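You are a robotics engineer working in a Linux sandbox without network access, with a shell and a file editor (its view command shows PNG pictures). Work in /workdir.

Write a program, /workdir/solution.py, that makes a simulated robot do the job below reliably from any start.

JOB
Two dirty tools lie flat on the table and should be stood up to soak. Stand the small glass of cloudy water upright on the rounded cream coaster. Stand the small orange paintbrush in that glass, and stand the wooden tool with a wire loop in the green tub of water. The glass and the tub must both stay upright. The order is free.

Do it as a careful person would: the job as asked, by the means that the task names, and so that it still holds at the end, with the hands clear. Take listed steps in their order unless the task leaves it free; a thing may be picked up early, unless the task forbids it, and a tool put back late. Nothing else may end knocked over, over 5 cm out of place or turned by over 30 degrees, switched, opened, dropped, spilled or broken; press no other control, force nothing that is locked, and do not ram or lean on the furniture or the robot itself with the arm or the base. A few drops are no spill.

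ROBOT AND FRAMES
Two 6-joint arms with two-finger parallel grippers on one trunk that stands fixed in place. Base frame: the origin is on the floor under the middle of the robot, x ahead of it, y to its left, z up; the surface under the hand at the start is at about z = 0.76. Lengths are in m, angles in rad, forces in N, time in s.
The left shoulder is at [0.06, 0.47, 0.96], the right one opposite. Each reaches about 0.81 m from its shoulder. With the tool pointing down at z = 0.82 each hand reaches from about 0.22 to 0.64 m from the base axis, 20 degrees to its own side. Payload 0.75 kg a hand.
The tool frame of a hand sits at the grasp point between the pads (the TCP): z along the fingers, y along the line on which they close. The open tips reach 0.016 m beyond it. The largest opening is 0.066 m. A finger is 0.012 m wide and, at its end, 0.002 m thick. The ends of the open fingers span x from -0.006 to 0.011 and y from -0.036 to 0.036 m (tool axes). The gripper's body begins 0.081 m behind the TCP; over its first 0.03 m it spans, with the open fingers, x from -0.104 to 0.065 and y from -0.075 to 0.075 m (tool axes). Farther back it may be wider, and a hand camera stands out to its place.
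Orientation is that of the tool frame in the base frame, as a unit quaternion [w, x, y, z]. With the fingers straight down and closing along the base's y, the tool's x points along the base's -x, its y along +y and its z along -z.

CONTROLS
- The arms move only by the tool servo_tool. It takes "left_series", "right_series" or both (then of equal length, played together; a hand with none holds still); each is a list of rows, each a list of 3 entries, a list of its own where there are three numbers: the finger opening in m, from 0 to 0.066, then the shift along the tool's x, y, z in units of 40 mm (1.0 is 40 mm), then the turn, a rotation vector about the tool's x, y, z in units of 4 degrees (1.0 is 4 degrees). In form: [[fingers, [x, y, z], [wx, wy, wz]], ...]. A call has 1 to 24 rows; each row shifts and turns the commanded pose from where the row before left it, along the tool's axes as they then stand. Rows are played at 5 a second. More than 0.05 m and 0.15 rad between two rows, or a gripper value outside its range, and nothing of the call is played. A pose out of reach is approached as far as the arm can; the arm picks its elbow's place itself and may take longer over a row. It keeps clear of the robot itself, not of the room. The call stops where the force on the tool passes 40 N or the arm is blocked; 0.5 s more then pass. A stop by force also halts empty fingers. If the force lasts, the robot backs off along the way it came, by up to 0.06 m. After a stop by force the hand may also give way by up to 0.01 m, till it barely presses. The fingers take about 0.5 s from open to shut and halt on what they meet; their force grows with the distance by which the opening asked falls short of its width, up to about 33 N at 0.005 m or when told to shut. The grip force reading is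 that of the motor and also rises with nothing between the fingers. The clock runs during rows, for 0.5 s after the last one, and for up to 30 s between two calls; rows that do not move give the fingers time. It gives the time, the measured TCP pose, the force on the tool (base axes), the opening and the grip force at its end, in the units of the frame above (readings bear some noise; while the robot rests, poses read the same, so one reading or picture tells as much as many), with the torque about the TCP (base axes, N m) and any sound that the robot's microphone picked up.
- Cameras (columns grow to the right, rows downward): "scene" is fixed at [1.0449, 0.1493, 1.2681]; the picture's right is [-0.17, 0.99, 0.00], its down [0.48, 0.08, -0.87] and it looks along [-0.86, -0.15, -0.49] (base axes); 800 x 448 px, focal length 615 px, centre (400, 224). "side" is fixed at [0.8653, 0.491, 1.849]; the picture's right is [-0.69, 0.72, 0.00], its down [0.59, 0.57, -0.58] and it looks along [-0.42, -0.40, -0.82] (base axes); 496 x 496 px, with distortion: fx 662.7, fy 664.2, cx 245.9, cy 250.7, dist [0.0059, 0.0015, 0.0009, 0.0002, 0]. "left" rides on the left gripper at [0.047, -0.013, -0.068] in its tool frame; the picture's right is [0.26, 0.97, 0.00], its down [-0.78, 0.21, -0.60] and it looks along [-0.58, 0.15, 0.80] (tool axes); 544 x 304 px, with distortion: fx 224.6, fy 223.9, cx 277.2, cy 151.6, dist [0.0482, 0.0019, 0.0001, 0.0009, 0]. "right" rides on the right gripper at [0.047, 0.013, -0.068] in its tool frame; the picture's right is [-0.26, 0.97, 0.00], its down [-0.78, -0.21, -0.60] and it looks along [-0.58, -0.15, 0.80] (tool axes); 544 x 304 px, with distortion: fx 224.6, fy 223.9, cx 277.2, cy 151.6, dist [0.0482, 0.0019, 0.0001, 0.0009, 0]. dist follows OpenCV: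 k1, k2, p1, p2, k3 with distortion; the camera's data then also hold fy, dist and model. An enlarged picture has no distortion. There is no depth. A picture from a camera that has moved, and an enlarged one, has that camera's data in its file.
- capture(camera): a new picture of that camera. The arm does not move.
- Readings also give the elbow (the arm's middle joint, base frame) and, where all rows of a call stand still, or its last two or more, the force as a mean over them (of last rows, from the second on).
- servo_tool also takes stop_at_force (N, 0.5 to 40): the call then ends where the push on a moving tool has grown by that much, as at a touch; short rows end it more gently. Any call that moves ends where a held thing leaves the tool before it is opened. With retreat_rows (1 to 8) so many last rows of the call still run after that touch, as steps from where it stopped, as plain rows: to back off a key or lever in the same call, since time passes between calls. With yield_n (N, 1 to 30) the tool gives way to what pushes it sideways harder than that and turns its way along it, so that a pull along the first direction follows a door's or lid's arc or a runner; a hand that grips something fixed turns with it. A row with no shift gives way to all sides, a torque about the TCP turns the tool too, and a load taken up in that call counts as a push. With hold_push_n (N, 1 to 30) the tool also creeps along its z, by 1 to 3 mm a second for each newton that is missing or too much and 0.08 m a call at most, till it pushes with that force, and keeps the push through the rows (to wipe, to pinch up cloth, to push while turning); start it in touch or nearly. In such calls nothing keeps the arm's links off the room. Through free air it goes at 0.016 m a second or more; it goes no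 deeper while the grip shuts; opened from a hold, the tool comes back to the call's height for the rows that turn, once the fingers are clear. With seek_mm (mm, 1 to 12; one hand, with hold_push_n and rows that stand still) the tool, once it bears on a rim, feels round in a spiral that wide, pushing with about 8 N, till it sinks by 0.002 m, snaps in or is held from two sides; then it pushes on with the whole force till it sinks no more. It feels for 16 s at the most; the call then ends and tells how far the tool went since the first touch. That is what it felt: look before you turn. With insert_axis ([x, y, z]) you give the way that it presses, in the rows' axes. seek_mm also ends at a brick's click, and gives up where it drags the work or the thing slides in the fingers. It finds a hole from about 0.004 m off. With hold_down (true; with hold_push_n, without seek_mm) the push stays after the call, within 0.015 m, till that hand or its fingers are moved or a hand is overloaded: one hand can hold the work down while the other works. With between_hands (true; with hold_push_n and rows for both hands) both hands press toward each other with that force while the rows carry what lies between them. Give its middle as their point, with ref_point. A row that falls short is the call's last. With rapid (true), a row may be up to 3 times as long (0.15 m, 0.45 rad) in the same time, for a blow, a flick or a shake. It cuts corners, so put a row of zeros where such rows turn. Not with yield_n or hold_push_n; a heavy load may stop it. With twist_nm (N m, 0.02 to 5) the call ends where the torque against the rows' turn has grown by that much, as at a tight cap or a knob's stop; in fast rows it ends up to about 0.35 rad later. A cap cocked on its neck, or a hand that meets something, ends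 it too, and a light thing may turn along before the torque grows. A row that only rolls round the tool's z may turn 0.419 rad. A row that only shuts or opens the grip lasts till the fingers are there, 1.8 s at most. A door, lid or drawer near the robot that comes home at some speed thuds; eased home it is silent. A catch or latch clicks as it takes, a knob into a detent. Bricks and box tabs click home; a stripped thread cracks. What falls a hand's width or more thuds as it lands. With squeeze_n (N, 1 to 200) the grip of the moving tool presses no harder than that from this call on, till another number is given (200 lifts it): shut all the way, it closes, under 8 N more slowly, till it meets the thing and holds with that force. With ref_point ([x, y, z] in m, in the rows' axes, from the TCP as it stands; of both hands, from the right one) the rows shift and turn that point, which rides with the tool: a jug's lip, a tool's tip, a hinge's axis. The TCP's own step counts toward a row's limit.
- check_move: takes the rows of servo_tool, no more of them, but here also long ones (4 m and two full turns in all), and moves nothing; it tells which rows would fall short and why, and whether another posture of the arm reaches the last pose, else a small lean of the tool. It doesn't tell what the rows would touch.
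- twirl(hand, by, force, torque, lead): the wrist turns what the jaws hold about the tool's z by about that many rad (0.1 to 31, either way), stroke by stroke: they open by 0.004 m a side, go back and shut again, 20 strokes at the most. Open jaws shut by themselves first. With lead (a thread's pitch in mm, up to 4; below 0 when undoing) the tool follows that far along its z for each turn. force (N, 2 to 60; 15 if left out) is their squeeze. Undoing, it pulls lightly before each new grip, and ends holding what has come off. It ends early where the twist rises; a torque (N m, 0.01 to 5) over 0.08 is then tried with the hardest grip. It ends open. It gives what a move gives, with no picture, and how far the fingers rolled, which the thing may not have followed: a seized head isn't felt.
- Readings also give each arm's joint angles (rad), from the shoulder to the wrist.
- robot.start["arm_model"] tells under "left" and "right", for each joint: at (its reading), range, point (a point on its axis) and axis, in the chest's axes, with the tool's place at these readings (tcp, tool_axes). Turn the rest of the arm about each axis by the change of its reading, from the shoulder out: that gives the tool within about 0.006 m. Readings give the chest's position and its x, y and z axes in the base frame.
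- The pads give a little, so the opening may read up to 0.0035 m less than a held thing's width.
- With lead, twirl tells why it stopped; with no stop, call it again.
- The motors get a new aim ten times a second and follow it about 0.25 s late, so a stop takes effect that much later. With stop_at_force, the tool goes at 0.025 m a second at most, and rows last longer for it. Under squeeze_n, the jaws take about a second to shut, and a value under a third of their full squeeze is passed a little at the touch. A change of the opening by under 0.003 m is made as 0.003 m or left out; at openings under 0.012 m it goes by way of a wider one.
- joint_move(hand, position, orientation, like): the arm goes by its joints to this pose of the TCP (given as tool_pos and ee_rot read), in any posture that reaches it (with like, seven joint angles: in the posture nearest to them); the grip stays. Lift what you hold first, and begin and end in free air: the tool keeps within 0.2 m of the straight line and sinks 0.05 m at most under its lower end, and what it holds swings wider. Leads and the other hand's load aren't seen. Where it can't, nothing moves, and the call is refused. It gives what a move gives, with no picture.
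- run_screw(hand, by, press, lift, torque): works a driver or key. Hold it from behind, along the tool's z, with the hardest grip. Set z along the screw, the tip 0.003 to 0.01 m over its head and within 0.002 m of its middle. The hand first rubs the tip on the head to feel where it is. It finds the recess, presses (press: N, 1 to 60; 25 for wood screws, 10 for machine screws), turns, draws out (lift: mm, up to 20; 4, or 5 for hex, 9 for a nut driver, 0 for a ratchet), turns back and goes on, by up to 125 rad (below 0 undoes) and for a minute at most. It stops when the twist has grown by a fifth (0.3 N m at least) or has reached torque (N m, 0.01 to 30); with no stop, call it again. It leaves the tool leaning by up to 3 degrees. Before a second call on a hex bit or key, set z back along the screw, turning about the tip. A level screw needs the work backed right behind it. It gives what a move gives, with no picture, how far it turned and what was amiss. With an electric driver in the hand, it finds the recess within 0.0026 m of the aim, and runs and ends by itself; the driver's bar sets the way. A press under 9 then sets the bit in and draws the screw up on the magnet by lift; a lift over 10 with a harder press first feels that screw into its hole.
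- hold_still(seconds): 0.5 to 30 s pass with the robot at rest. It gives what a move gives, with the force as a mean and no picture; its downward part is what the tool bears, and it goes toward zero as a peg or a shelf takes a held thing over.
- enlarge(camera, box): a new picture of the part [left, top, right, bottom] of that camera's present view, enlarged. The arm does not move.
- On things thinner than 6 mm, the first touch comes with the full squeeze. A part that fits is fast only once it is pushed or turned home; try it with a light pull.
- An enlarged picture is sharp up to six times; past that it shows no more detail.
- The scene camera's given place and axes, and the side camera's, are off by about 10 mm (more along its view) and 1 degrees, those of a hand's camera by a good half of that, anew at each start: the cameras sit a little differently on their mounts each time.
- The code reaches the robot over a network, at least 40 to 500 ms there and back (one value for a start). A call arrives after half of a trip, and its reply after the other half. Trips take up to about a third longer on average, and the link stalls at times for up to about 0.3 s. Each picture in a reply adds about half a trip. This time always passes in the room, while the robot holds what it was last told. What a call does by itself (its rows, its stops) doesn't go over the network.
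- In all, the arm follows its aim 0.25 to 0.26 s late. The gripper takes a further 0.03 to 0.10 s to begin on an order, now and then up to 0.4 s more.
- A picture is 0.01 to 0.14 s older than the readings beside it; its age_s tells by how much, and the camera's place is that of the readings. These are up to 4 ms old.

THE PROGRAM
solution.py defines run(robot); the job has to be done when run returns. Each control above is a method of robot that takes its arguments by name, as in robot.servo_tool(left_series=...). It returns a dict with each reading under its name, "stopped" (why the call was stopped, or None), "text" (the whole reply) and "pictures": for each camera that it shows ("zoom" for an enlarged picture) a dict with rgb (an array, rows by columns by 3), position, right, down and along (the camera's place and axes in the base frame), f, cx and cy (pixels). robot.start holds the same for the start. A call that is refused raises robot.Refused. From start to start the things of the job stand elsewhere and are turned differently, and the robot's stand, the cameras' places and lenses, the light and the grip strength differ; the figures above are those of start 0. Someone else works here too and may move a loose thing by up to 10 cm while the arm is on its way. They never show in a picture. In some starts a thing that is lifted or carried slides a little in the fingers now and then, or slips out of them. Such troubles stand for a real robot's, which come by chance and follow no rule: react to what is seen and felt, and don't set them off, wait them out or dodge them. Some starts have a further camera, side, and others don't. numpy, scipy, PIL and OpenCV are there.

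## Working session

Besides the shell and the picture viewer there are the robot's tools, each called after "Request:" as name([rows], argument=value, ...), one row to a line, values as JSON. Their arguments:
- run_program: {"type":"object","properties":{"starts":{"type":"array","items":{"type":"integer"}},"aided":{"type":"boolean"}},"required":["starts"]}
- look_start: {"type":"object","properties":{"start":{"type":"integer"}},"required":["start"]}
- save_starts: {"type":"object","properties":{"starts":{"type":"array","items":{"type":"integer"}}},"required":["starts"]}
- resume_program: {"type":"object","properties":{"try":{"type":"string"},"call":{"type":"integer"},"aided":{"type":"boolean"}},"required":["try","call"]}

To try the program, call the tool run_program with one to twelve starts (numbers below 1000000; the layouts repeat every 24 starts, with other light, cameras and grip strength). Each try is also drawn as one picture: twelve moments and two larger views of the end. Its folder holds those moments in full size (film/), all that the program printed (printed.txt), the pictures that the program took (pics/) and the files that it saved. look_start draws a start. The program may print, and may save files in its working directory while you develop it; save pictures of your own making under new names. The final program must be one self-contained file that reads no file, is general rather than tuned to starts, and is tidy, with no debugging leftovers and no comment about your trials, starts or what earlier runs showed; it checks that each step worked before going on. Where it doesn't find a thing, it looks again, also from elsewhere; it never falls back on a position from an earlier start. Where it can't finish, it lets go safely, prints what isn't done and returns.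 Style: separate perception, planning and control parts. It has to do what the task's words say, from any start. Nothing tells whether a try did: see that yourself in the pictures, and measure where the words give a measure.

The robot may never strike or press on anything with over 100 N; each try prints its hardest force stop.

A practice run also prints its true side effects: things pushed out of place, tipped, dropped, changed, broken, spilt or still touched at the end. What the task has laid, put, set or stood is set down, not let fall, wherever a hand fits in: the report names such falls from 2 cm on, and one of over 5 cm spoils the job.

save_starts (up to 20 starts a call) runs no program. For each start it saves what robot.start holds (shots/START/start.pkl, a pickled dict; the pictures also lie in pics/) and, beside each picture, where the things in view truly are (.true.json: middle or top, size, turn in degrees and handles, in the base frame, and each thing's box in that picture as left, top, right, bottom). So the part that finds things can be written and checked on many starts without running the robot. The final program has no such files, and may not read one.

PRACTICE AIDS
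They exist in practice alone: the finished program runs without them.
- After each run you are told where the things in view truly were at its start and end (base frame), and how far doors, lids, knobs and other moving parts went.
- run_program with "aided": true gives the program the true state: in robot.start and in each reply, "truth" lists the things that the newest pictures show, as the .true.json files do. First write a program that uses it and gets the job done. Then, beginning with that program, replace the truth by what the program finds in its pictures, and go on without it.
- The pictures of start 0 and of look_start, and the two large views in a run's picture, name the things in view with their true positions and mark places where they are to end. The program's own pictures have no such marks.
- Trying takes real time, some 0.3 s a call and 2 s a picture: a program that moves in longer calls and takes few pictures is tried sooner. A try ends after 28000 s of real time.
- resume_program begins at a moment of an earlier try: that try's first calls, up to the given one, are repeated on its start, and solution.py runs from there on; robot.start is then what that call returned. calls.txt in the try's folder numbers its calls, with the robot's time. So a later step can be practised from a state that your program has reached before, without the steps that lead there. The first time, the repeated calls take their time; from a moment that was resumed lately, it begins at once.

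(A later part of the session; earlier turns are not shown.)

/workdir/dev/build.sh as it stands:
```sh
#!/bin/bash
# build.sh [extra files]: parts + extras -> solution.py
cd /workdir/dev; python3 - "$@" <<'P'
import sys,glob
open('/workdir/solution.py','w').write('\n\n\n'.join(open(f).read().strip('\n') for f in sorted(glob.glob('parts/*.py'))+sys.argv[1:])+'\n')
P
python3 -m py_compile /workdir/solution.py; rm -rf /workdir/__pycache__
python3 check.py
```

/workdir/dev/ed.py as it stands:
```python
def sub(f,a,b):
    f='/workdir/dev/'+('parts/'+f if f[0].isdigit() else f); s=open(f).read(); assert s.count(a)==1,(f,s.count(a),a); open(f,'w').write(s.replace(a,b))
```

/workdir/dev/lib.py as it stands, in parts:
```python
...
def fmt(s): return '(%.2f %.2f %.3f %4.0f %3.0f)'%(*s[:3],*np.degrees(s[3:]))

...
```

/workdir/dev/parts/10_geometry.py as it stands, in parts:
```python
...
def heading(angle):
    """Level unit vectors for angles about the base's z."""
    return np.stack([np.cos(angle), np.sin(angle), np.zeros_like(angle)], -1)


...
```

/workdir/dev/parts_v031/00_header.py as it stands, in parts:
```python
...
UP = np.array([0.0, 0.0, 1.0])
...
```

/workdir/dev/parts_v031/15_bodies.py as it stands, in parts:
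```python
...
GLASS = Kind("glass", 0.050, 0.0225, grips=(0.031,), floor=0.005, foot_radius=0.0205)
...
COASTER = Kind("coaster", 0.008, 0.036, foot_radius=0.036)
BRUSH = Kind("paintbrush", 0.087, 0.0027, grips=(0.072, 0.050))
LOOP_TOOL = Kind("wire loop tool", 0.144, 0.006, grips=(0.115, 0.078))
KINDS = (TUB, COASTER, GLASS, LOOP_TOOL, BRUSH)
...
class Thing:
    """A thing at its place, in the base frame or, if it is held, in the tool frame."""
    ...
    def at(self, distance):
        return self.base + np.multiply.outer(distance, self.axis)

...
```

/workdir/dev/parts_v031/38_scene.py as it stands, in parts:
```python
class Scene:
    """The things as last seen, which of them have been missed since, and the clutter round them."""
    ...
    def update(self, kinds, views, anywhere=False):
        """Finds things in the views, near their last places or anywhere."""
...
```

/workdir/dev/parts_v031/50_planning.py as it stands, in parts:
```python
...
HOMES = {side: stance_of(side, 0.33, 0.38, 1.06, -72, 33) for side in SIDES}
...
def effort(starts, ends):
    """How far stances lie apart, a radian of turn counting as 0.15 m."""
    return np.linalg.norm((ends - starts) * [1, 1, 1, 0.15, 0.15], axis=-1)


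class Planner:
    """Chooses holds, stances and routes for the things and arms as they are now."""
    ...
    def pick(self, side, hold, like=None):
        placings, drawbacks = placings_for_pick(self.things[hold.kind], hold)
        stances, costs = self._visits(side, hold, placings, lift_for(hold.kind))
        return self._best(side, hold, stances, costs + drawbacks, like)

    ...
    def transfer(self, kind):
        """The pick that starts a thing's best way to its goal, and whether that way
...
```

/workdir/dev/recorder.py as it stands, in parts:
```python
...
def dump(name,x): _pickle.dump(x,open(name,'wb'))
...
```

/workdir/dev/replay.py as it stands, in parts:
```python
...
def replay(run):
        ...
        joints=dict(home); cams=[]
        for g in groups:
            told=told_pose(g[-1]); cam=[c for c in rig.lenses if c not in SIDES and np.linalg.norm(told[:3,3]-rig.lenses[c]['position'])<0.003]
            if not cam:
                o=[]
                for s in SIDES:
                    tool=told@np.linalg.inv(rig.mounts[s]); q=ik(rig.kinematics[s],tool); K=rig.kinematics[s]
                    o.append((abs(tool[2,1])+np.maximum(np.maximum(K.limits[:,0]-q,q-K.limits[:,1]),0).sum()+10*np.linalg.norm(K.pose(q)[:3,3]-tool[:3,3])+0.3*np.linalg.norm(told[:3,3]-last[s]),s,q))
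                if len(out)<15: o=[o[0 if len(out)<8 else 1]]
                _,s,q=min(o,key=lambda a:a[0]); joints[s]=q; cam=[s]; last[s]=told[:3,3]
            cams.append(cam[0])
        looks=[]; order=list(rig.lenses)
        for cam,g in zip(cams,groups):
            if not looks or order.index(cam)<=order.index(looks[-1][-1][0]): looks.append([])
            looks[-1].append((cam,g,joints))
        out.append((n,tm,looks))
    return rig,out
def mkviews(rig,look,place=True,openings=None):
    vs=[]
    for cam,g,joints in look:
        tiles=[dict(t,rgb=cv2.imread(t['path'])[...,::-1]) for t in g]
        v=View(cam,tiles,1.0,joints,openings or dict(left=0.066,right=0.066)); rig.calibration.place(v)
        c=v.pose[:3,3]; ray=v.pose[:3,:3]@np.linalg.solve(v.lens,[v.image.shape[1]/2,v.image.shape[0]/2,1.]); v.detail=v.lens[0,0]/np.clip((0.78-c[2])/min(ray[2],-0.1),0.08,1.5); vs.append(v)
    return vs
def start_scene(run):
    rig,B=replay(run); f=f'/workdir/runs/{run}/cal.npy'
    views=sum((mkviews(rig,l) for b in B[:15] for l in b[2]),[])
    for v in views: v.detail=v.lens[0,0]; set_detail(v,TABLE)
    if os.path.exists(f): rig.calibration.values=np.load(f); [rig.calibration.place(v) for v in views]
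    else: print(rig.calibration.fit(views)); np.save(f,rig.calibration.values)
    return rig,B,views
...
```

View /workdir/view/r1.png

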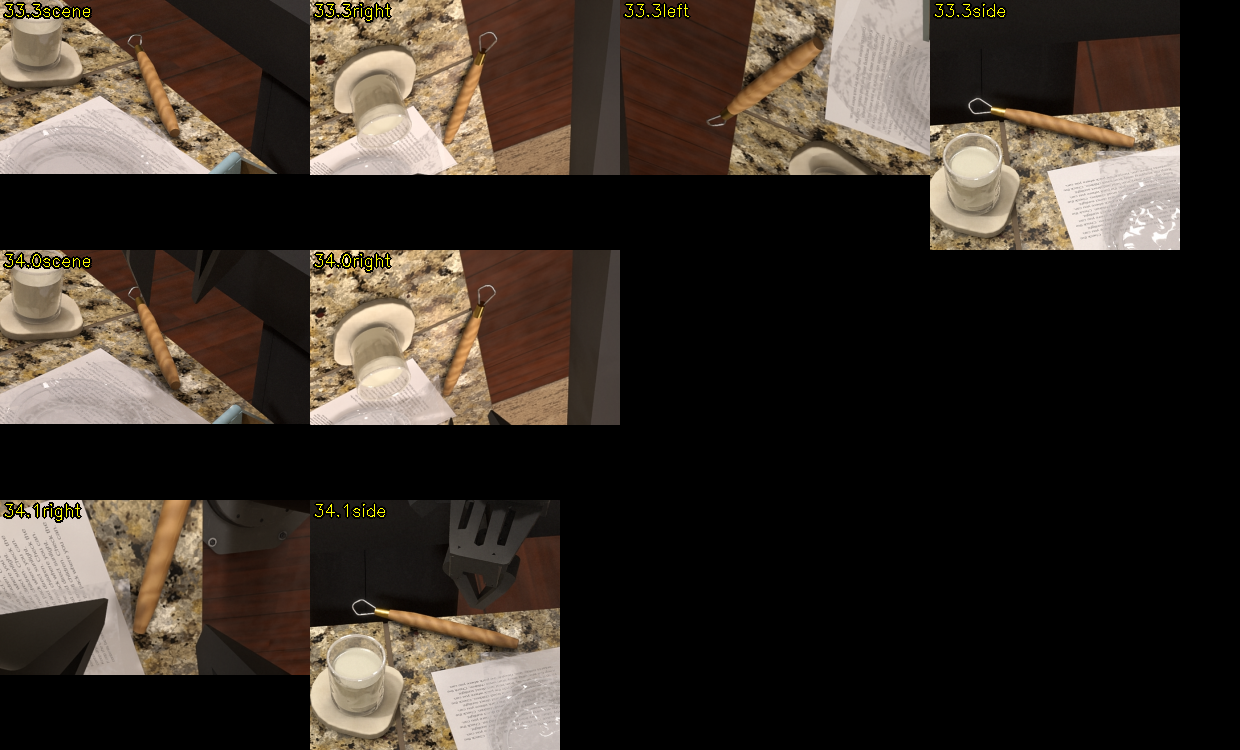

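```bash
cd /workdir/dev && export OMP_NUM_THREADS=1 OPENBLAS_NUM_THREADS=1 && python3 - <<'E'
from ed import sub
sub('replay.py',"                if len(out)<15: o=","                if len(out)>=15 and cams and cams[-1]=='right': o=[o[0]]\n                if len(out)<15: o=")
E
cat > t9.py <<'E'
from replay import *
rig,B,views=start_scene('044_start281'); S=Scene(views)
def upd(kinds,look,op=None): S.update(kinds,mkviews(rig,look,openings=op))
S.things[GLASS]=Thing(GLASS,S.things[COASTER].at(0.008),UP); S.things[LOOP_TOOL]=Thing(LOOP_TOOL,np.array([0.29,0.085,0.766]),heading(np.radians(-113.))); S.things[BRUSH]=Thing(BRUSH,np.array([0.6,-0.1,0.762]),heading(np.radians(-100.)))
for b in (31,33):
    for k,l in zip(KINDS,B[b][2][-5:]): upd([k],l)
def show(t): return '%s %.1f'%((t.middle*1e3).round(1),np.degrees(np.arctan2(t.axis[1],t.axis[0])))
for b in (33,35,37):
    for k,l in zip(KINDS,B[b][2][-5:]): upd([k],l)
    P=Planner(rig.kinematics,S.clutter,S.things,HOMES); v,rel=P.transfer(LOOP_TOOL)
    print(b,show(S.things[LOOP_TOOL]),S.lost,v.side,rel,round(v.cost,2),fmt(v.stances[1]),'grip',round(-v.hold.base@v.hold.axis,3),'pickcost',round(P.pick(v.side,v.hold).cost,2))
    upd([LOOP_TOOL],B[b+1][2][0],dict(left=0.036,right=0.066))
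    P=Planner(rig.kinematics,S.clutter,S.things,dict(HOMES,**{v.side:v.stances[0]})); a=P.pick(v.side,v.hold,v)
    print('   hover',[c[0] for c in B[b+1][2][0]],show(S.things[LOOP_TOOL]),S.lost,round(a.cost,2),fmt(a.stances[1]),effort(v.stances[1],a.stances[1]).round(4))
import pickle; pickle.dump((S.clutter.__dict__,{k.name:(t.base,t.axis) for k,t in S.things.items()}),open('s281.pkl','wb'))
E
timeout 560 python3 t9.py; cat parts/35_clutter.py | head -62
```

```text
33 [263.7  19.2 766. ] 69.1 set() left True 2.95 (0.27 0.02 0.777 -111  -8) grip 0.077 pickcost 0.31
   hover ['scene', 'right', 'left', 'side'] [265.2  22.1 766. ] 69.1 set() 0.23 (0.27 0.03 0.777 -111  -8) 0.0033
35 [263.7  19.6 766. ] 69.1 set() left True 2.95 (0.27 0.02 0.777 -111  -8) grip 0.077 pickcost 0.31
   hover ['scene', 'right', 'left', 'side'] [265.1  22.3 766. ] 69.2 set() 0.22 (0.27 0.03 0.777 -111  -8) 0.003
37 [263.6  19.3 766. ] 69.1 set() left True 2.95 (0.27 0.02 0.777 -111  -8) grip 0.077 pickcost 0.31
   hover ['scene', 'right', 'left', 'side'] [264.9  21.4 766. ] 68.8 set() 0.2 (0.27 0.03 0.777 -111  -8) 0.0025
# =============================================================================
# Perception: the scene as a whole
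# =============================================================================

class Clutter:
    """What else stands on the table. All space counts as taken that no view has
    looked through onto the table's speckle."""

    CELL, TALLEST = 0.008, 0.15
    LEVELS = np.arange(0, 2 * TALLEST, CELL)
    SLAB_FRONT, SLAB_TOP = 0.17, 0.83

    def __init__(self, views, things):
        fine = Sheet.level(AREA_LOW, AREA_HIGH, TABLE_Z, 0.001)
        self.sheet = Sheet.level(AREA_LOW, AREA_HIGH, TABLE_Z, self.CELL)
        cells, levels = self.sheet.grid(), self.LEVELS
        patterns = [view.speckle(fine)[0] for view in views]
        total = sum(patterns)
        free = np.zeros((len(levels),) + cells.shape[:2], bool)
        for view, pattern in zip(views, patterns):
            bare = self._bare(pattern, total - pattern)
            eye = view.pose[:3, 3]
            for layer, level in zip(free, levels[levels < self.TALLEST]):
                beyond = eye + (cells - eye) * (eye[2] - TABLE_Z) / (eye[2] - TABLE_Z - level)
                layer |= cv2.remap(bare, fine.pixels(beyond).astype(np.float32), None, cv2.INTER_NEAREST) > 0
        top = np.zeros(cells.shape[:2], np.uint8)
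        outline = cv2.boxPoints(cv2.minAreaRect(np.argwhere(ndimage.binary_opening(free[0], iterations=2))[:, ::-1]))
        cv2.fillConvexPoly(top, np.round(outline).astype(np.int32), 1)
        covered = (top > 0) & ~free[0]
        for thing in things:
            covered &= thing.distance(cells) > 0.02
        covered = ndimage.binary_opening(covered, np.ones((3, 3)))
        taken = np.logical_and.accumulate(~free, 0) & covered & (levels < self.TALLEST)[:, None, None]
        self.field = (ndimage.distance_transform_edt(~taken) - 0.5) * self.CELL
        self.room = ndimage.distance_transform_edt(np.pad((top > 0) & ~covered, 1))[1:-1, 1:-1] * self.CELL

    @staticmethod
    def _bare(pattern, others):
        power = blur(pattern * pattern, 4)
        agreement = blur(pattern * others, 4) / np.sqrt(power * blur(others * others, 4) + 1e-9)
        alike = agreement > 0.6
        typical = np.percentile(power[alike], 60) if alike.any() else 0
        return ndimage.binary_erosion(alike & (power > 0.15 * typical), np.ones((11, 11))).astype(np.uint8)

    def level_under(self, tool):
        """Clutter that a tool has fallen onto ends under that tool, there and nearby."""
        points = self.sheet.grid() + np.multiply.outer(self.LEVELS, UP)[:, None, None]
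        top = tool.surface()[:, 2].min() - 2 * self.CELL
        self.field = np.maximum(self.field, np.minimum(0.06 - tool.distance(points), points[..., 2] - top))

    def distance(self, points):
        """From points to the clutter or to the slab that the arms stand on."""
        cols, rows = np.moveaxis(self.sheet.pixels(points), -1, 0)
        height = (points[..., 2] - TABLE_Z) / self.CELL
        clutter = ndimage.map_coordinates(self.field, [height, rows, cols], order=1, mode="nearest")
        return np.minimum(clutter, box_distance(points[..., 0] - self.SLAB_FRONT, points[..., 2] - self.SLAB_TOP))

    def room_at(self, points):
        """How far points lie inside the bare part of the table top."""
        return ndimage.map_coordinates(self.room, np.moveaxis(self.sheet.pixels(points), -1, 0)[::-1], order=1)
```

```bash
cd /workdir; md5sum solution.py; wc -l solution.py; ls dev/parts; cat dev/parts/70_job.py
```

```text
16e2f560032efd52fa2e364f73ce4937  solution.py
1739 solution.py
00_header.py
10_geometry.py
15_bodies.py
20_pictures.py
30_evidence.py
32_finding.py
35_clutter.py
38_scene.py
50_planning.py
60_control.py
70_job.py
# =============================================================================
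# The job
# =============================================================================

class Job:
    """Looks, plans and moves one thing at a time until everything is at its goal."""

    # Between them, these show all of the table from many sides and turn every joint.
    LOOKOUTS = [(0.28, 0.10, 1.02, 10, -14), (0.41, 0.10, 1.02, 25, -5), (0.50, 0.10, 0.99, -20, 18),
                (0.46, 0.12, 0.98, -120, 12), (0.44, 0.14, 1.00, -175, -15), (0.30, 0.08, 0.99, -85, -8),
                (0.36, 0.20, 0.98, -55, 28)]
    TABLE = lattice(np.linspace(0.2, 0.74, 19), np.linspace(-0.38, 0.32, 24), [TABLE_Z])
    BALL = np.array([point for point in lattice(*[np.linspace(-1, 1, 7)] * 3) if point @ point < 1.1])
    MOST_MOVES = 14

    def __init__(self, robot):
        self.rig = Rig(robot)
        self.arms, self.cameras = self.rig.arms, list(self.rig.lenses)
        self.scene, self.hold = None, None

    def run(self):
        try:
            self.survey()
            for _ in range(self.MOST_MOVES):
                choice = self.choose()
                if choice is None:
                    break
                self.move(*choice)
        except Setback as setback:
            print(f"Giving up: {setback}.")
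        for kind in self.scene.left_to_do() if self.scene else GOALS:
            print(f"Not done: the {kind.name} was not seen standing on or in the {GOALS[kind].name}.")

    def move(self, visit, relayed):
        """Takes one thing a stage toward its goal, and looks at the outcome."""
        try:
            self.take(visit)
            self.leave(visit.side, relayed)
        except Setback as setback:
            print(f"Trying again: {setback}.")
            self.let_go(visit.side)
        self.go_home(visit.side)
        self.check()

    # ----- knowing where things are

    def survey(self):
        """Calibrates the robot on the table and finds the things and the clutter."""
        for side, arm in self.arms.items():
            arm.follow([HOMES[side]], opening=WIDE_OPEN)
            arm.anchor()
            arm.rest()
        for shift in ([0, 0, 0], [-0.02, 0.02, 0.01], [0.01, -0.02, -0.01]):
            views = self.rig.look([camera for camera in self.rig.lenses if camera not in SIDES], self.TABLE, 1700)
            for side, arm in self.arms.items():
                for lookout in self.LOOKOUTS:
                    arm.follow([shifted(stance_of(side, *lookout), shift)])
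                    arm.rest()
                    views += self.rig.look([side], self.TABLE, 1200)
                arm.follow([HOMES[side]])
                arm.rest()
            agreeing = self.rig.calibration.fit(views)
            if all(agreeing.count(side) > len(self.LOOKOUTS) / 2 for side in SIDES):
                self.cameras = [camera for camera in self.rig.lenses if camera in agreeing]
                self.scene = Scene([view for view in views if view.camera in self.cameras])
                if not self.scene.lost:
                    return
        if not self.scene:
            raise Setback("the cameras could not be calibrated")

    def glance(self, things):
        """Close views of the places of some things, from every camera."""
        points = padded(np.concatenate([thing.surface() for thing in things]), 0.025)
        return self.rig.look(self.cameras, points, 1800)

    def look_at(self, kind):
        """Looks for a thing at its last place. Tells whether it is seen to have moved."""
        last = self.scene.things[kind]
        self.scene.update([kind], self.glance([last]))
        return not self.scene.things[kind].is_like(last)

    def check(self):
        """Looks whether the things are where they should be, and searches for those that aren't."""
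        for kind in sorted(self.scene.things, key=KINDS.index):
            # What has moved may have been only partly in the picture.
            if self.look_at(kind):
                self.look_at(kind)
        self.search(SIDES)

    def search(self, free_sides):
        """Looks all over the table for what is lost: from where the cameras are, and
        then from the lookouts of the hands that are free."""
        if not self.scene.lost:
            return
        views = self.rig.look(self.cameras, self.TABLE, 1400)
        self.scene.update(self.scene.lost, views, anywhere=True)
        for side in free_sides:
            if self.scene.lost:
                for lookout in self.LOOKOUTS:
                    with suppress(Setback):
                        self.travel(side, stance_of(side, *lookout), WIDE_OPEN)
                        views += self.rig.look([side], self.TABLE, 1200)
                self.go_home(side)
                self.scene.update(self.scene.lost, views, anywhere=True)

    def is_holding(self, side):
        """Whether the jaws stand as wide as the thing that they should hold."""
        radius = self.hold.kind.radius if self.hold else np.inf
        return 0.6 * radius < self.arms[side].width < 2 * radius + 0.003

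    def feel(self, side):
        if not self.is_holding(side):
            raise Setback(f"the {self.hold.kind.name} is not in the {side} hand")

    def watch_hold(self, side, kinds=()):
        """Measures how the held thing sits in the hand, and where some other things are.
        Unless the thing clearly sits as it did, a look all round the fingers follows."""
        self.feel(side)
        pose, held = self.arms[side].pose, self.hold.kind
        views = self.glance([self.hold.carried(pose)] + [self.scene.things[kind] for kind in kinds])
        hold = self.scene.measure_hold(self.hold, pose, views)
        if not self.hold.is_like(hold):
            all_round = self.rig.look(self.cameras, pose[:3, 3] + held.length * self.BALL, 1800)
            hold = self.scene.measure_hold(hold or self.hold, pose, all_round, anywhere=True)
        if not hold:
            raise Setback(f"the {held.name} is not to be seen in the {side} hand")
        self.hold = hold
        self.scene.update(kinds, views)

    # ----- deciding

    def planner(self):
        stances = {side: arm.stance for side, arm in self.arms.items()}
        return Planner(self.rig.kinematics, self.scene.clutter, self.scene.things, stances)

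    def choose(self):
        """The next pick: the glass before the tools, the easier tool first."""
        choices = []
        for kind in filter(self.scene.is_known, self.scene.left_to_do()):
            if self.scene.things[kind].is_raised_tool:
                self.scene.clutter.level_under(self.scene.things[kind])
            visit, relayed = self.planner().transfer(kind)
            if visit and kind is GLASS:
                return visit, relayed
            if visit:
                choices.append((visit, relayed))
        return min(choices, key=lambda choice: choice[0].cost, default=None)

    # ----- moving

    def travel(self, side, goal, opening, hold=None, short=0.0):
        """Goes by a clear route to a stance, or until it is `short` of it."""
        arm = self.arms[side]
        route = self.planner().route(side, goal, arm.width if hold else opening, hold)
        if route is None:
            raise Setback(f"no clear way for the {side} arm")
        route = route[:1 + np.argmax(np.linalg.norm(route[:, :3] - goal[:3], axis=1) <= short)]
        arm.follow(route, pace=0.45 if hold and hold.kind is GLASS else 0.9, opening=opening)
        arm.rest()

    def go_home(self, side):
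        arm, home = self.arms[side], HOMES[side]
        route = self.planner().route(side, home, arm.opening)
        arm.follow([shifted(arm.stance, 0.1 * UP), home] if route is None else route)
        arm.grip(WIDE_OPEN, steps=1)
        arm.anchor()
        arm.rest()

    def take(self, visit):
        """Picks a thing up."""
        side, kind, arm = visit.side, visit.hold.kind, self.arms[visit.side]
        self.travel(side, visit.stances[0], opening_for(kind))
        visit = self.aim_again(visit)
        before, at, _ = visit.stances
        arm.follow([at + (before - at) * (0.65 if kind is GLASS else 0.35)], pace=0.4)
        arm.rest()
        visit = self.aim_again(visit)
        _, at, raised = visit.stances
        # Only the table is felt for: anything else under a tool might give way and be pinched with it.
        if kind is GLASS or self.scene.things[kind].is_raised_tool:
            arm.follow([at], pace=0.3)
            arm.settle(at)
        else:
            arm.touch_down(at)
        self.hold = visit.hold
        arm.grip(0.0, steps=6)
        self.feel(side)
        arm.follow([raised], pace=0.3)
        arm.settle(raised, 0.005)
        self.watch_hold(side)

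    def aim_again(self, visit):
        """The same pick, aimed at where the thing is now seen."""
        kind = visit.hold.kind
        self.look_at(kind)
        again = self.planner().pick(visit.side, visit.hold, visit)
        if kind in self.scene.lost or np.isinf(again.cost) or effort(visit.stances[1], again.stances[1]) > 0.015:
            raise Setback(f"the {kind.name} is not where it was")
        return again

    def leave(self, side, on_table):
        """Brings the held thing to its goal, or to a stop on the table, and lets go."""
        arm = self.arms[side]
        for _ in range(3):
            above, at, after = self.line_up(side, on_table)
            if self.lower(side, at, on_table):
                self.release(side)
                arm.follow([after], pace=0.4)
                return
            arm.follow([above], pace=0.3)
        raise Setback(f"the {self.hold.kind.name} does not go into its place")

    def line_up(self, side, on_table):
        """Carries the held thing to over its place, as both are seen from there.
        Gives the stances for leaving it."""
        kind, arm, visit, arrived = self.hold.kind, self.arms[side], None, False
        for _ in range(7):
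            plan = self.planner().set_down if on_table else self.planner().delivery
            last, visit = visit, plan(side, self.hold, visit)
            if np.isinf(visit.cost):
                raise Setback(f"no place for the {kind.name}")
            if arrived and effort(last.stances[0], visit.stances[0]) < 0.02:
                arm.follow(visit.stances[:1], pace=0.3)
                arm.settle(visit.stances[0])
                return visit.stances
            # The glass stops short for a look: had it slid down in the jaws, it would sweep the coaster away.
            arrived = bool(last) or kind is not GLASS or on_table
            self.travel(side, visit.stances[0], 0.0, self.hold, short=0.0 if arrived else 0.1)
            self.watch_hold(side, [] if on_table else [GOALS[kind]])
            if not on_table and not self.scene.is_known(kind):
                self.search([other(side)])
                # A coaster that shows nowhere else is hidden under the glass.
                if kind in TOOLS and not self.scene.is_known(kind):
                    raise Setback(f"the {GOALS[kind].name} is not to be seen")
        raise Setback(f"the {kind.name} does not line up with its place")

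    def lower(self, side, stance, on_table):
        """Lowers the held thing into its place. Tells whether it may be let go there."""
        kind, arm = self.hold.kind, self.arms[side]
        try:
            if on_table or kind is GLASS:
                arm.touch_down(stance)
                return True
            arm.follow([stance], pace=0.25)
            arm.settle(stance)
            self.watch_hold(side, [GOALS[kind]])
        except Setback:
            self.feel(side)
            return False
        self.search([])
        return self.scene.is_over_goal(kind)

    def release(self, side):
        arm, kind = self.arms[side], self.hold.kind
        self.scene.things[kind], self.hold = self.hold.carried(arm.pose), None
        arm.grip(opening_for(kind), steps=5)

    def let_go(self, side):
        """Sets down what the hand still holds, if need be right where it is, and draws the open hand back."""
        arm = self.arms[side]
        if self.is_holding(side):
            try:
                arm.follow([shifted(arm.stance, 0.03 * UP)], pace=0.3)
                return self.leave(side, on_table=True)
            except Setback:
                if self.is_holding(side):
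                    self.lower_in_place(side)
        if self.hold:
            self.release(side)
        arm.follow([shifted(arm.stance, -Planner.BACK_OFF * arm.pose[:3, 2])], pace=0.5)

    def lower_in_place(self, side):
        arm = self.arms[side]
        lowest = carry(arm.pose, np.concatenate([self.hold.surface(), *finger_points(arm.width, 0.02)]))[:, 2].min()
        with suppress(Setback):
            arm.touch_down(shifted(arm.stance, (TABLE_Z - lowest) * UP))


def run(robot):
    Job(robot).run()
```

```bash
cd /workdir; cat dev/parts/50_planning.py
```

```text
# =============================================================================
# Planning
# =============================================================================
# A placing is (x, y, z, azimuth, lean): where a thing's base is, and how far its
# axis leans from upright toward the azimuth. A hold is a Thing in the tool frame.


def stance_of(side, x, y, z, azimuth, tilt):
    """A stance given for the left arm, in degrees, or its mirror image for the right."""
    mirror = 1 if side == "left" else -1
    return np.array([x, mirror * y, z, mirror * np.radians(azimuth), np.radians(tilt)])


AZIMUTHS = np.radians(np.arange(0, 360, 15))
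# Out of the way, with the camera on the table.
HOMES = {side: stance_of(side, 0.33, 0.38, 1.06, -72, 33) for side in SIDES}


@dataclass
class Visit:
    """The stances of a hand before, at and after taking or leaving a thing."""
    side: str
    hold: Thing
    stances: np.ndarray
    cost: float


def opening_for(kind):
    """How far the jaws open round a thing."""
    return min(2 * kind.radius + 0.024, WIDE_OPEN)


def holds_of(kind):
    """The ways to take a thing off the table, each with its drawback."""
    if kind is GLASS:
        choices = [(0.0, tilt, 0.006, (tilt / 1.2) ** 2) for tilt in np.radians(np.arange(-10, 61, 7))]
    else:
        # A lying tool is pinched with the fingertips on the table, the better the more upright they stand.
        choices = [(lean, tilt, FINGERTIP + (FINGERTIP_HALF_WIDTH * abs(np.sin(tilt)) - kind.radius) / np.cos(tilt),
                    0.007 / kind.radius * (tilt / 0.8) ** 2)
                   for lean in (np.pi / 2, -np.pi / 2) for tilt in np.radians(np.arange(-32, 49, 8))]
    for grip in kind.grips:
        for lean, tilt, depth, drawback in choices:
            axis = -np.array([np.sin(lean + tilt), 0, np.cos(lean + tilt)])
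            yield Thing(kind, depth * UP - grip * axis, axis), drawback


def placings_of(thing):
    """The placings that describe a thing as it stands or lies."""
    if thing.kind is GLASS:
        turns = lattice(AZIMUTHS, [0.0])
    else:
        azimuth, lean = np.arctan2(thing.axis[1], thing.axis[0]), np.arccos(thing.axis[2])
        turns = np.array([(azimuth, lean), (azimuth + np.pi, -lean)])
    return np.c_[np.tile(thing.base, (len(turns), 1)), turns]


def placings_for_pick(thing, hold):
    """The placings in which a thing may be taken, and their drawbacks. To gain reach,
    a lying tool may be pinched askew; it swings into line as the jaws shut."""
    if thing.kind is GLASS:
        return placings_of(thing), 0.0
    grip, skews = -hold.base[0] / hold.axis[0], np.linspace(-0.9, 0.9, 7)
    axes = about(2, skews) @ thing.axis
    placings = [placings_of(Thing(thing.kind, thing.at(grip) - grip * axis, axis)) for axis in axes]
    return np.concatenate(placings), np.repeat(2.5 * abs(skews), 2)


def placings_at_goal(kind, goal):
    """The placings in which a thing may be let go at its goal, and their drawbacks.
    A tool is left with its dirty end just over the vessel's floor and its handle
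    just off the rim; it rests best with that end a little beyond the middle."""
    if kind is GLASS:
        return placings_of(Thing(kind, goal.at(goal.kind.length), UP)), 0.0
    gap, vessel = 0.003, goal.kind
    azimuth, lean = lattice(AZIMUTHS, np.radians(np.r_[-44:-10:3, 11:45:3])).T
    beyond = ((vessel.length - vessel.floor - gap) * np.tan(abs(lean))
              + (kind.radius + gap) / np.cos(lean) - (vessel.radius - WALL))
    bases = goal.at(vessel.floor + gap) - (np.sign(lean) * beyond)[:, None] * heading(azimuth)
    share = beyond / vessel.foot_radius
    usable = (share > -0.35) & (share < 0.45)
    return np.c_[bases, azimuth, lean][usable], 6 * (share[usable] - 0.15) ** 2


def stances_for(hold, placings):
    """The stances that put a held thing into these placings, also if it sits askew in the jaws."""
    stances, (x, skew, z) = np.array(placings, float), hold.axis
    lean = np.copysign(np.arccos(np.clip(np.cos(stances[..., 4]) / np.hypot(x, z), -1, 1)), stances[..., 4])
    if hold.kind is not GLASS:
        stances[..., 3] -= np.arctan(skew / (np.hypot(x, z) * np.sin(lean) + 1e-9))
    stances[..., 4] = wrap(np.arctan2(-x, -z) - lean)
    stances[..., :3] -= stance_axes(stances) @ hold.base
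    return stances


def shifted(stances, shift):
    return stances + np.concatenate([shift, np.zeros(np.shape(shift)[:-1] + (2,))], -1)


def effort(starts, ends):
    """How far stances lie apart, a radian of turn counting as 0.15 m."""
    return np.linalg.norm((ends - starts) * [1, 1, 1, 0.15, 0.15], axis=-1)


class Planner:
    """Chooses holds, stances and routes for the things and arms as they are now."""

    BACK_OFF = 0.06
    LEAST_MARGIN = 0.02     # to the joints' limits

    def __init__(self, kinematics, clutter, things, stances):
        self.kinematics, self.clutter, self.things, self.stances = kinematics, clutter, things, stances
        self.body = np.concatenate(body_points(0.018))
        self.limbs = {}
        for side, stance in stances.items():
            elbow, wrist, _ = kinematics[side].chain(kinematics[side].joints(stance)[0])
            self.limbs[side] = [Thing.between(elbow, wrist, LINK_RADIUS), Thing.between(wrist, stance[:3], 0.08)]

    def strain(self, side, stances, opening, load=None, touched=(), least_margin=LEAST_MARGIN):
        """A cost for each stance that grows near the joints' limits and near obstacles,
        and is infinite where the stance is impossible."""
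        margin = self.kinematics[side].joints(stances)[1]
        able = margin > least_margin
        fingers = np.concatenate(finger_points(opening, 0.014))
        parts = np.concatenate([fingers, self.body] + ([load.surface()] if load else []))
        points = stances[able][:, None, :3] + parts @ np.swapaxes(stance_axes(stances[able]), 1, 2)
        room = self.clutter.distance(points)
        first = len(fingers) if touched else 0
        room[:, first:] = np.minimum(room, points[..., 2] - TABLE_Z)[:, first:]
        for thing in list(self.things.values()) + self.limbs[other(side)]:
            if not (load and (thing.kind is load.kind or thing.is_standing and GOALS.get(thing.kind) is load.kind)):
                first = len(fingers) if thing.kind in touched else 0
                room[:, first:] = np.minimum(room[:, first:], thing.distance(points[:, first:]))
        room = room.min(1, initial=1.0)
        cost = np.full(margin.shape, np.inf)
        cost[able] = np.where(room > 0.003, 2 * np.maximum(1 - margin[able] / 0.33, 0) ** 2
                              + 3 * np.maximum(1 - room / 0.025, 0) ** 2, np.inf)
        return cost

    def _visits(self, side, hold, placings, rise):
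        """For each placing: the stance with the empty hand backed off, at the thing,
        and with the thing raised; and the cost of the three."""
        kind = hold.kind
        at = self.kinematics[side].unwound(stances_for(hold, placings))
        stances = np.stack([shifted(at, -self.BACK_OFF * stance_axes(at)[..., 2]), at, shifted(at, rise * UP)], 1)
        cost = np.where(self.kinematics[side].joints(stances)[1].min(1) > 0.04, 0.3 * at[:, 4] ** 2, np.inf)
        for index, weight, load in ((1, 1.0, None), (0, 0.3, None), (2, 0.3, hold)):
            able = np.isfinite(cost)
            cost[able] += weight * self.strain(side, stances[able, index], opening_for(kind), load, [kind])
        return stances, cost

    def _best(self, side, hold, stances, costs, like):
        """The cheapest visit. One like a visit already begun is preferred."""
        costs = costs + 0.5 * effort(self.stances[side], stances[:, 0])
        if like:
            costs += 30 * np.minimum(effort(like.stances[1], stances[:, 1]), 0.05)
        return Visit(side, hold, stances[np.argmin(costs)], costs.min())

    def pick(self, side, hold, like=None):
        placings, drawbacks = placings_for_pick(self.things[hold.kind], hold)
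        stances, costs = self._visits(side, hold, placings, lift_for(hold.kind))
        return self._best(side, hold, stances, costs + drawbacks, like)

    def delivery(self, side, hold, like=None):
        goal = self.things[GOALS[hold.kind]]
        placings, drawbacks = placings_at_goal(hold.kind, goal)
        rise = lift_for(GLASS) if hold.kind is GLASS else goal.kind.length + 0.025
        stances, costs = self._visits(side, hold, placings, rise)
        return self._best(side, hold, stances[:, ::-1], costs + drawbacks, like)

    def _room_at(self, points, ignored):
        """How far points on the table are from its edge, from clutter and from the things not ignored."""
        rooms = [thing.distance(points) for thing in self.things.values() if thing.kind not in ignored]
        return np.min([self.clutter.room_at(points), *rooms], 0)

    def _free_placings(self, kind):
        """Placings on the bare table, as spots by ways of describing each, with drawbacks."""
        spots = np.c_[lattice(np.arange(0.26, 0.58, 0.03), np.arange(-0.21, 0.22, 0.03), [TABLE_Z])]
        if kind is GLASS:
            things = [Thing(kind, spot, UP) for spot in spots]
        else:
            things = [Thing(kind, spot + kind.radius * UP - axis * kind.length / 2, axis)
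                      for spot in spots for axis in heading(AZIMUTHS)]
        points = np.array([thing.at(np.linspace(0, kind.length, 9)) for thing in things])
        room = self._room_at(points, [kind]).min(1) - kind.radius
        usable = np.flatnonzero(room > 0.015)
        return (np.array([placings_of(things[index]) for index in usable]),
                np.maximum(1 - room[usable] / 0.05, 0) ** 2)

    def set_down(self, side, hold, like=None):
        """A visit that leaves the held thing on the table, if possible where one of
        the arms can take it on to its goal."""
        kind = hold.kind
        placings, drawbacks = self._free_placings(kind)
        if not len(placings):
            return Visit(side, hold, None, np.inf)
        flat = placings.reshape(-1, 5)
        onward = np.full(len(placings), 100.0)
        later = Planner(self.kinematics, self.clutter, self.things, HOMES)
        for visit in later._deliveries(kind):
            costs = later._visits(visit.side, visit.hold, flat, lift_for(kind))[1]
            onward = np.minimum(onward, visit.cost + costs.reshape(len(placings), -1).min(1))
        stances, costs = self._visits(side, hold, flat, lift_for(kind))
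        return self._best(side, hold, stances[:, ::-1], costs + np.repeat(drawbacks + onward, placings.shape[1]), like)

    def _deliveries(self, kind, most=5):
        """The easiest deliveries of a thing, whatever its present place."""
        visits = []
        for hold, drawback in holds_of(kind) if GOALS[kind] in self.things else ():
            for side in SIDES:
                visits.append(self.delivery(side, hold))
                visits[-1].cost += drawback
        return sorted((visit for visit in visits if np.isfinite(visit.cost)), key=lambda visit: visit.cost)[:most]

    def transfer(self, kind):
        """The pick that starts a thing's best way to its goal, and whether that way
        leads through a stop on the table. Its cost is that of the whole way."""
        options, relay_cost = [], 2.0 if kind is GLASS else 1.4
        for hold, drawback in holds_of(kind):
            for side in SIDES:
                visit = self.pick(side, hold)
                visit.cost += drawback
                if np.isfinite(visit.cost):
                    options.append((visit.cost + self.delivery(side, hold).cost, False, visit))
        if min((cost for cost, _, _ in options), default=0) > relay_cost + 1.0:
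            for side in SIDES:
                visits = [visit for _, _, visit in options if visit.side == side]
                if visits:
                    visit = min(visits, key=lambda visit: visit.cost)
                    options.append((visit.cost + self.set_down(side, visit.hold).cost + relay_cost, True, visit))
        cost, relayed, visit = min(options, key=lambda option: option[0], default=(np.inf, False, None))
        return (replace(visit, cost=cost), relayed) if cost < 100 else (None, False)

    def route(self, side, goal, opening, load=None):
        """Stances that lead the hand clear of everything to `goal`, or None. The
        wrist goes in straight legs, which keeps it in reach. A load is kept low,
        and over the bare table."""
        kinematics = self.kinematics[side]
        ends = np.array([self.stances[side], kinematics.unwound(goal)])
        start, end = shifted(ends, -kinematics.hand * stance_axes(ends)[..., 2])
        outward = heading(kinematics.bearing((start + end) / 2))
        detours = [[*(pull * outward + swing * np.cross(UP, outward)), turn, 0]
                   for pull, swing, turn in lattice([0, -0.06, -0.13, 0.06, 0.12], [0, -0.1, 0.1], [0, -0.8, 0.8])]
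        ways = []
        for rise in (0.0, 0.03, 0.07, 0.12, 0.17):
            height = max(start[2], end[2]) + rise
            for share in (0.0, 0.4, 1.0):
                first, last = (shifted(wrist, share * (height - wrist[2]) * UP) for wrist in (start, end))
                middle = shifted((first + last) / 2, (1 - share) * rise * UP)
                ways += [[start, first, middle + detour, last, end] for detour in detours]
        ways = np.array(ways)
        lengths = effort(ways[:, :-1], ways[:, 1:])
        prices = 3 * lengths.sum(1) + (20 if load and load.kind is GLASS else 0) * (ways[:, 2, 2] - end[2])
        # Stances next to the two ends may be as tight as the ends themselves.
        least_margin = min(self.LEAST_MARGIN, kinematics.joints(ends[0])[1] - self.LEAST_MARGIN)
        allowed = np.minimum(self.strain(side, ends, opening, load, (), least_margin), 5.0)
        best, best_price = None, np.inf
        for index in np.argsort(prices):
            if prices[index] >= best_price:
                break
            reached = np.r_[0, np.cumsum(lengths[index] + 1e-9)]
            marks = np.arange(0.012, reached[-1], 0.012)
            wrists = np.stack([np.interp(marks, reached, column) for column in ways[index].T], 1)
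            stances = shifted(wrists, kinematics.hand * stance_axes(wrists)[..., 2])
            price = prices[index] + (self._exposure(stances, load) if load else 0)
            if price >= best_price or kinematics.joints(stances)[1].min(initial=1) <= least_margin:
                continue
            excuse = np.where(marks < 0.04, allowed[0], 0) + np.where(marks > reached[-1] - 0.04, allowed[1], 0)
            price += 2 * (self.strain(side, stances, opening, load, (), least_margin) - excuse).max(initial=0)
            if price < best_price:
                best, best_price = np.r_[stances, ends[1:]], price
        return best

    def _exposure(self, stances, load):
        """A cost for the stances in which a load is over anything but the bare table or its
        goal, and for those in which a tool would strike something if it swung down in the jaws."""
        spots = stances[:, :3] + stance_axes(stances) @ load.middle
        spots[:, 2] = TABLE_Z
        costs = 0.08 * ramp(self._room_at(spots, [load.kind, GOALS[load.kind]]), 0.04, 0.01)
        if load.kind in TOOLS:
            ends = np.c_[stances[:, :2], np.maximum(stances[:, 2] - np.linalg.norm(load.base), TABLE_Z)]
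            rooms = [thing.distance(ends) for thing in self.things.values() if thing.kind in (GLASS, TUB)]
            costs += 0.2 * ramp(np.min([self.clutter.distance(ends), *rooms], 0), 0.025, 0.005)
        return costs.sum()


def lift_for(kind):
    """How far a thing is raised off the table before it is carried."""
    return 0.03 if kind is GLASS else 0.04


def other(side):
    return SIDES[1 - SIDES.index(side)]
```

```bash
cd /workdir; cat build.sh; cat dev/parts/38_scene.py; cat dev/ed.py; ls dev; ls; ls tries 2>/dev/null | tail -15
```

```text
class Scene:
    """The things as last seen, which of them have been missed since, and the clutter round them."""

    def __init__(self, views):
        self.tints = tints_of(views)
        self.things, self.lost = {}, set()
        self.update(KINDS, views, anywhere=True)
        self.clutter = Clutter(views, self.things.values())

    def _read(self, views):
        """The views of cameras whose colours are known, with their materials worked out."""
        views = [view for view in views if view.camera in self.tints]
        for view in views:
            view.materials = view.materials or materials_in(view, self.tints[view.camera])
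        return views

    def update(self, kinds, views, anywhere=False):
        """Finds things in the views, near their last places or anywhere."""
        for kind in sorted(kinds, key=KINDS.index):
            thing = find(kind, self._read(views), self.things, anywhere) if views else None
            if thing:
                self.things[kind] = thing
                self.lost.discard(kind)
            else:
                self.lost.add(kind)

    def measure_hold(self, hold, pose, views, anywhere=False):
        """How a thing now sits in the hand at `pose`, or None."""
        hold = find_in_hand(hold, pose, self._read(views), anywhere)
        if hold:
            self.things[hold.kind] = hold.carried(pose)
        return hold

    def is_over_goal(self, kind):
        """Whether a thing, as last seen, stands on or in its goal."""
        thing, goal = self.things[kind], self.things[GOALS[kind]]
        off_middle = np.linalg.norm((thing.at(kind.length / 4) - goal.base)[:2])
        return thing.is_standing and off_middle < (0.012 if kind is GLASS else goal.kind.radius)

    def is_known(self, kind):
        """Whether a thing and its goal were both found when last looked for."""
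        return not self.lost & {kind, GOALS[kind]}

    def left_to_do(self):
        return [kind for kind in GOALS if not (self.is_known(kind) and self.is_over_goal(kind))]
def sub(f,a,b):
    f='/workdir/dev/'+('parts/'+f if f[0].isdigit() else f); s=open(f).read(); assert s.count(a)==1,(f,s.count(a),a); open(f,'w').write(s.replace(a,b))
a1.py
a2.py
a3.py
a4.py
a5.py
a6.py
a7.py
a8.py
an.py
b1.py
b2.py
b3.py
b4.py
build.sh
c1.py
c2.py
check.py
clutter3.pkl
common.py
d1.py
d2.py
d3.py
d4.py
det.pkl
e1.py
e2.py
e3.py
e4.py
e5.py
e6.py
ed.py
exp_anchor.py
explib.py
f1.py
f2.py
f2_0.pkl
f2_1.pkl
f3.py
f4.py
f4_0.pkl
f4_1.pkl
f5.py
final_257f20eb.py.txt
final_candidate.py.txt
force_skew.py
g1.py
g1_0.pkl
g1_1.pkl
g2.py
h1.py
h2.py
h2_0.pkl
h2_1.pkl
h3.py
j1.py
j2.py
joints.pkl
k1.py
k1_0.pkl
k1_1.pkl
k2.py
k3.py
k3_0.txt
k3_1.txt
k4.py
k4_0.txt
k4_1.txt
kin0.pkl
kin2.pkl
kin4.pkl
lib.py
m1.py
m2.py
m3.py
mat.pkl
n.sh
neg.pkl
p1.py
p2.py
p3.py
p3_0.txt
p3_1.txt
parts
parts_before_wiring
parts_v023
parts_v031
q1.py
r1.py
r2.py
r3.py
r4.py
r5.py
r6.py
r7.py
recorder.py
replay.py
s1.py
s281.pkl
stub.py
t1.py
t2.py
t3.py
t4.py
t5.py
t6.py
t7.py
t8.py
t9.py
vals.py
dev
pics
runs
shots
solution.py
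start0
viewcat: build.sh: No such file or directory
```

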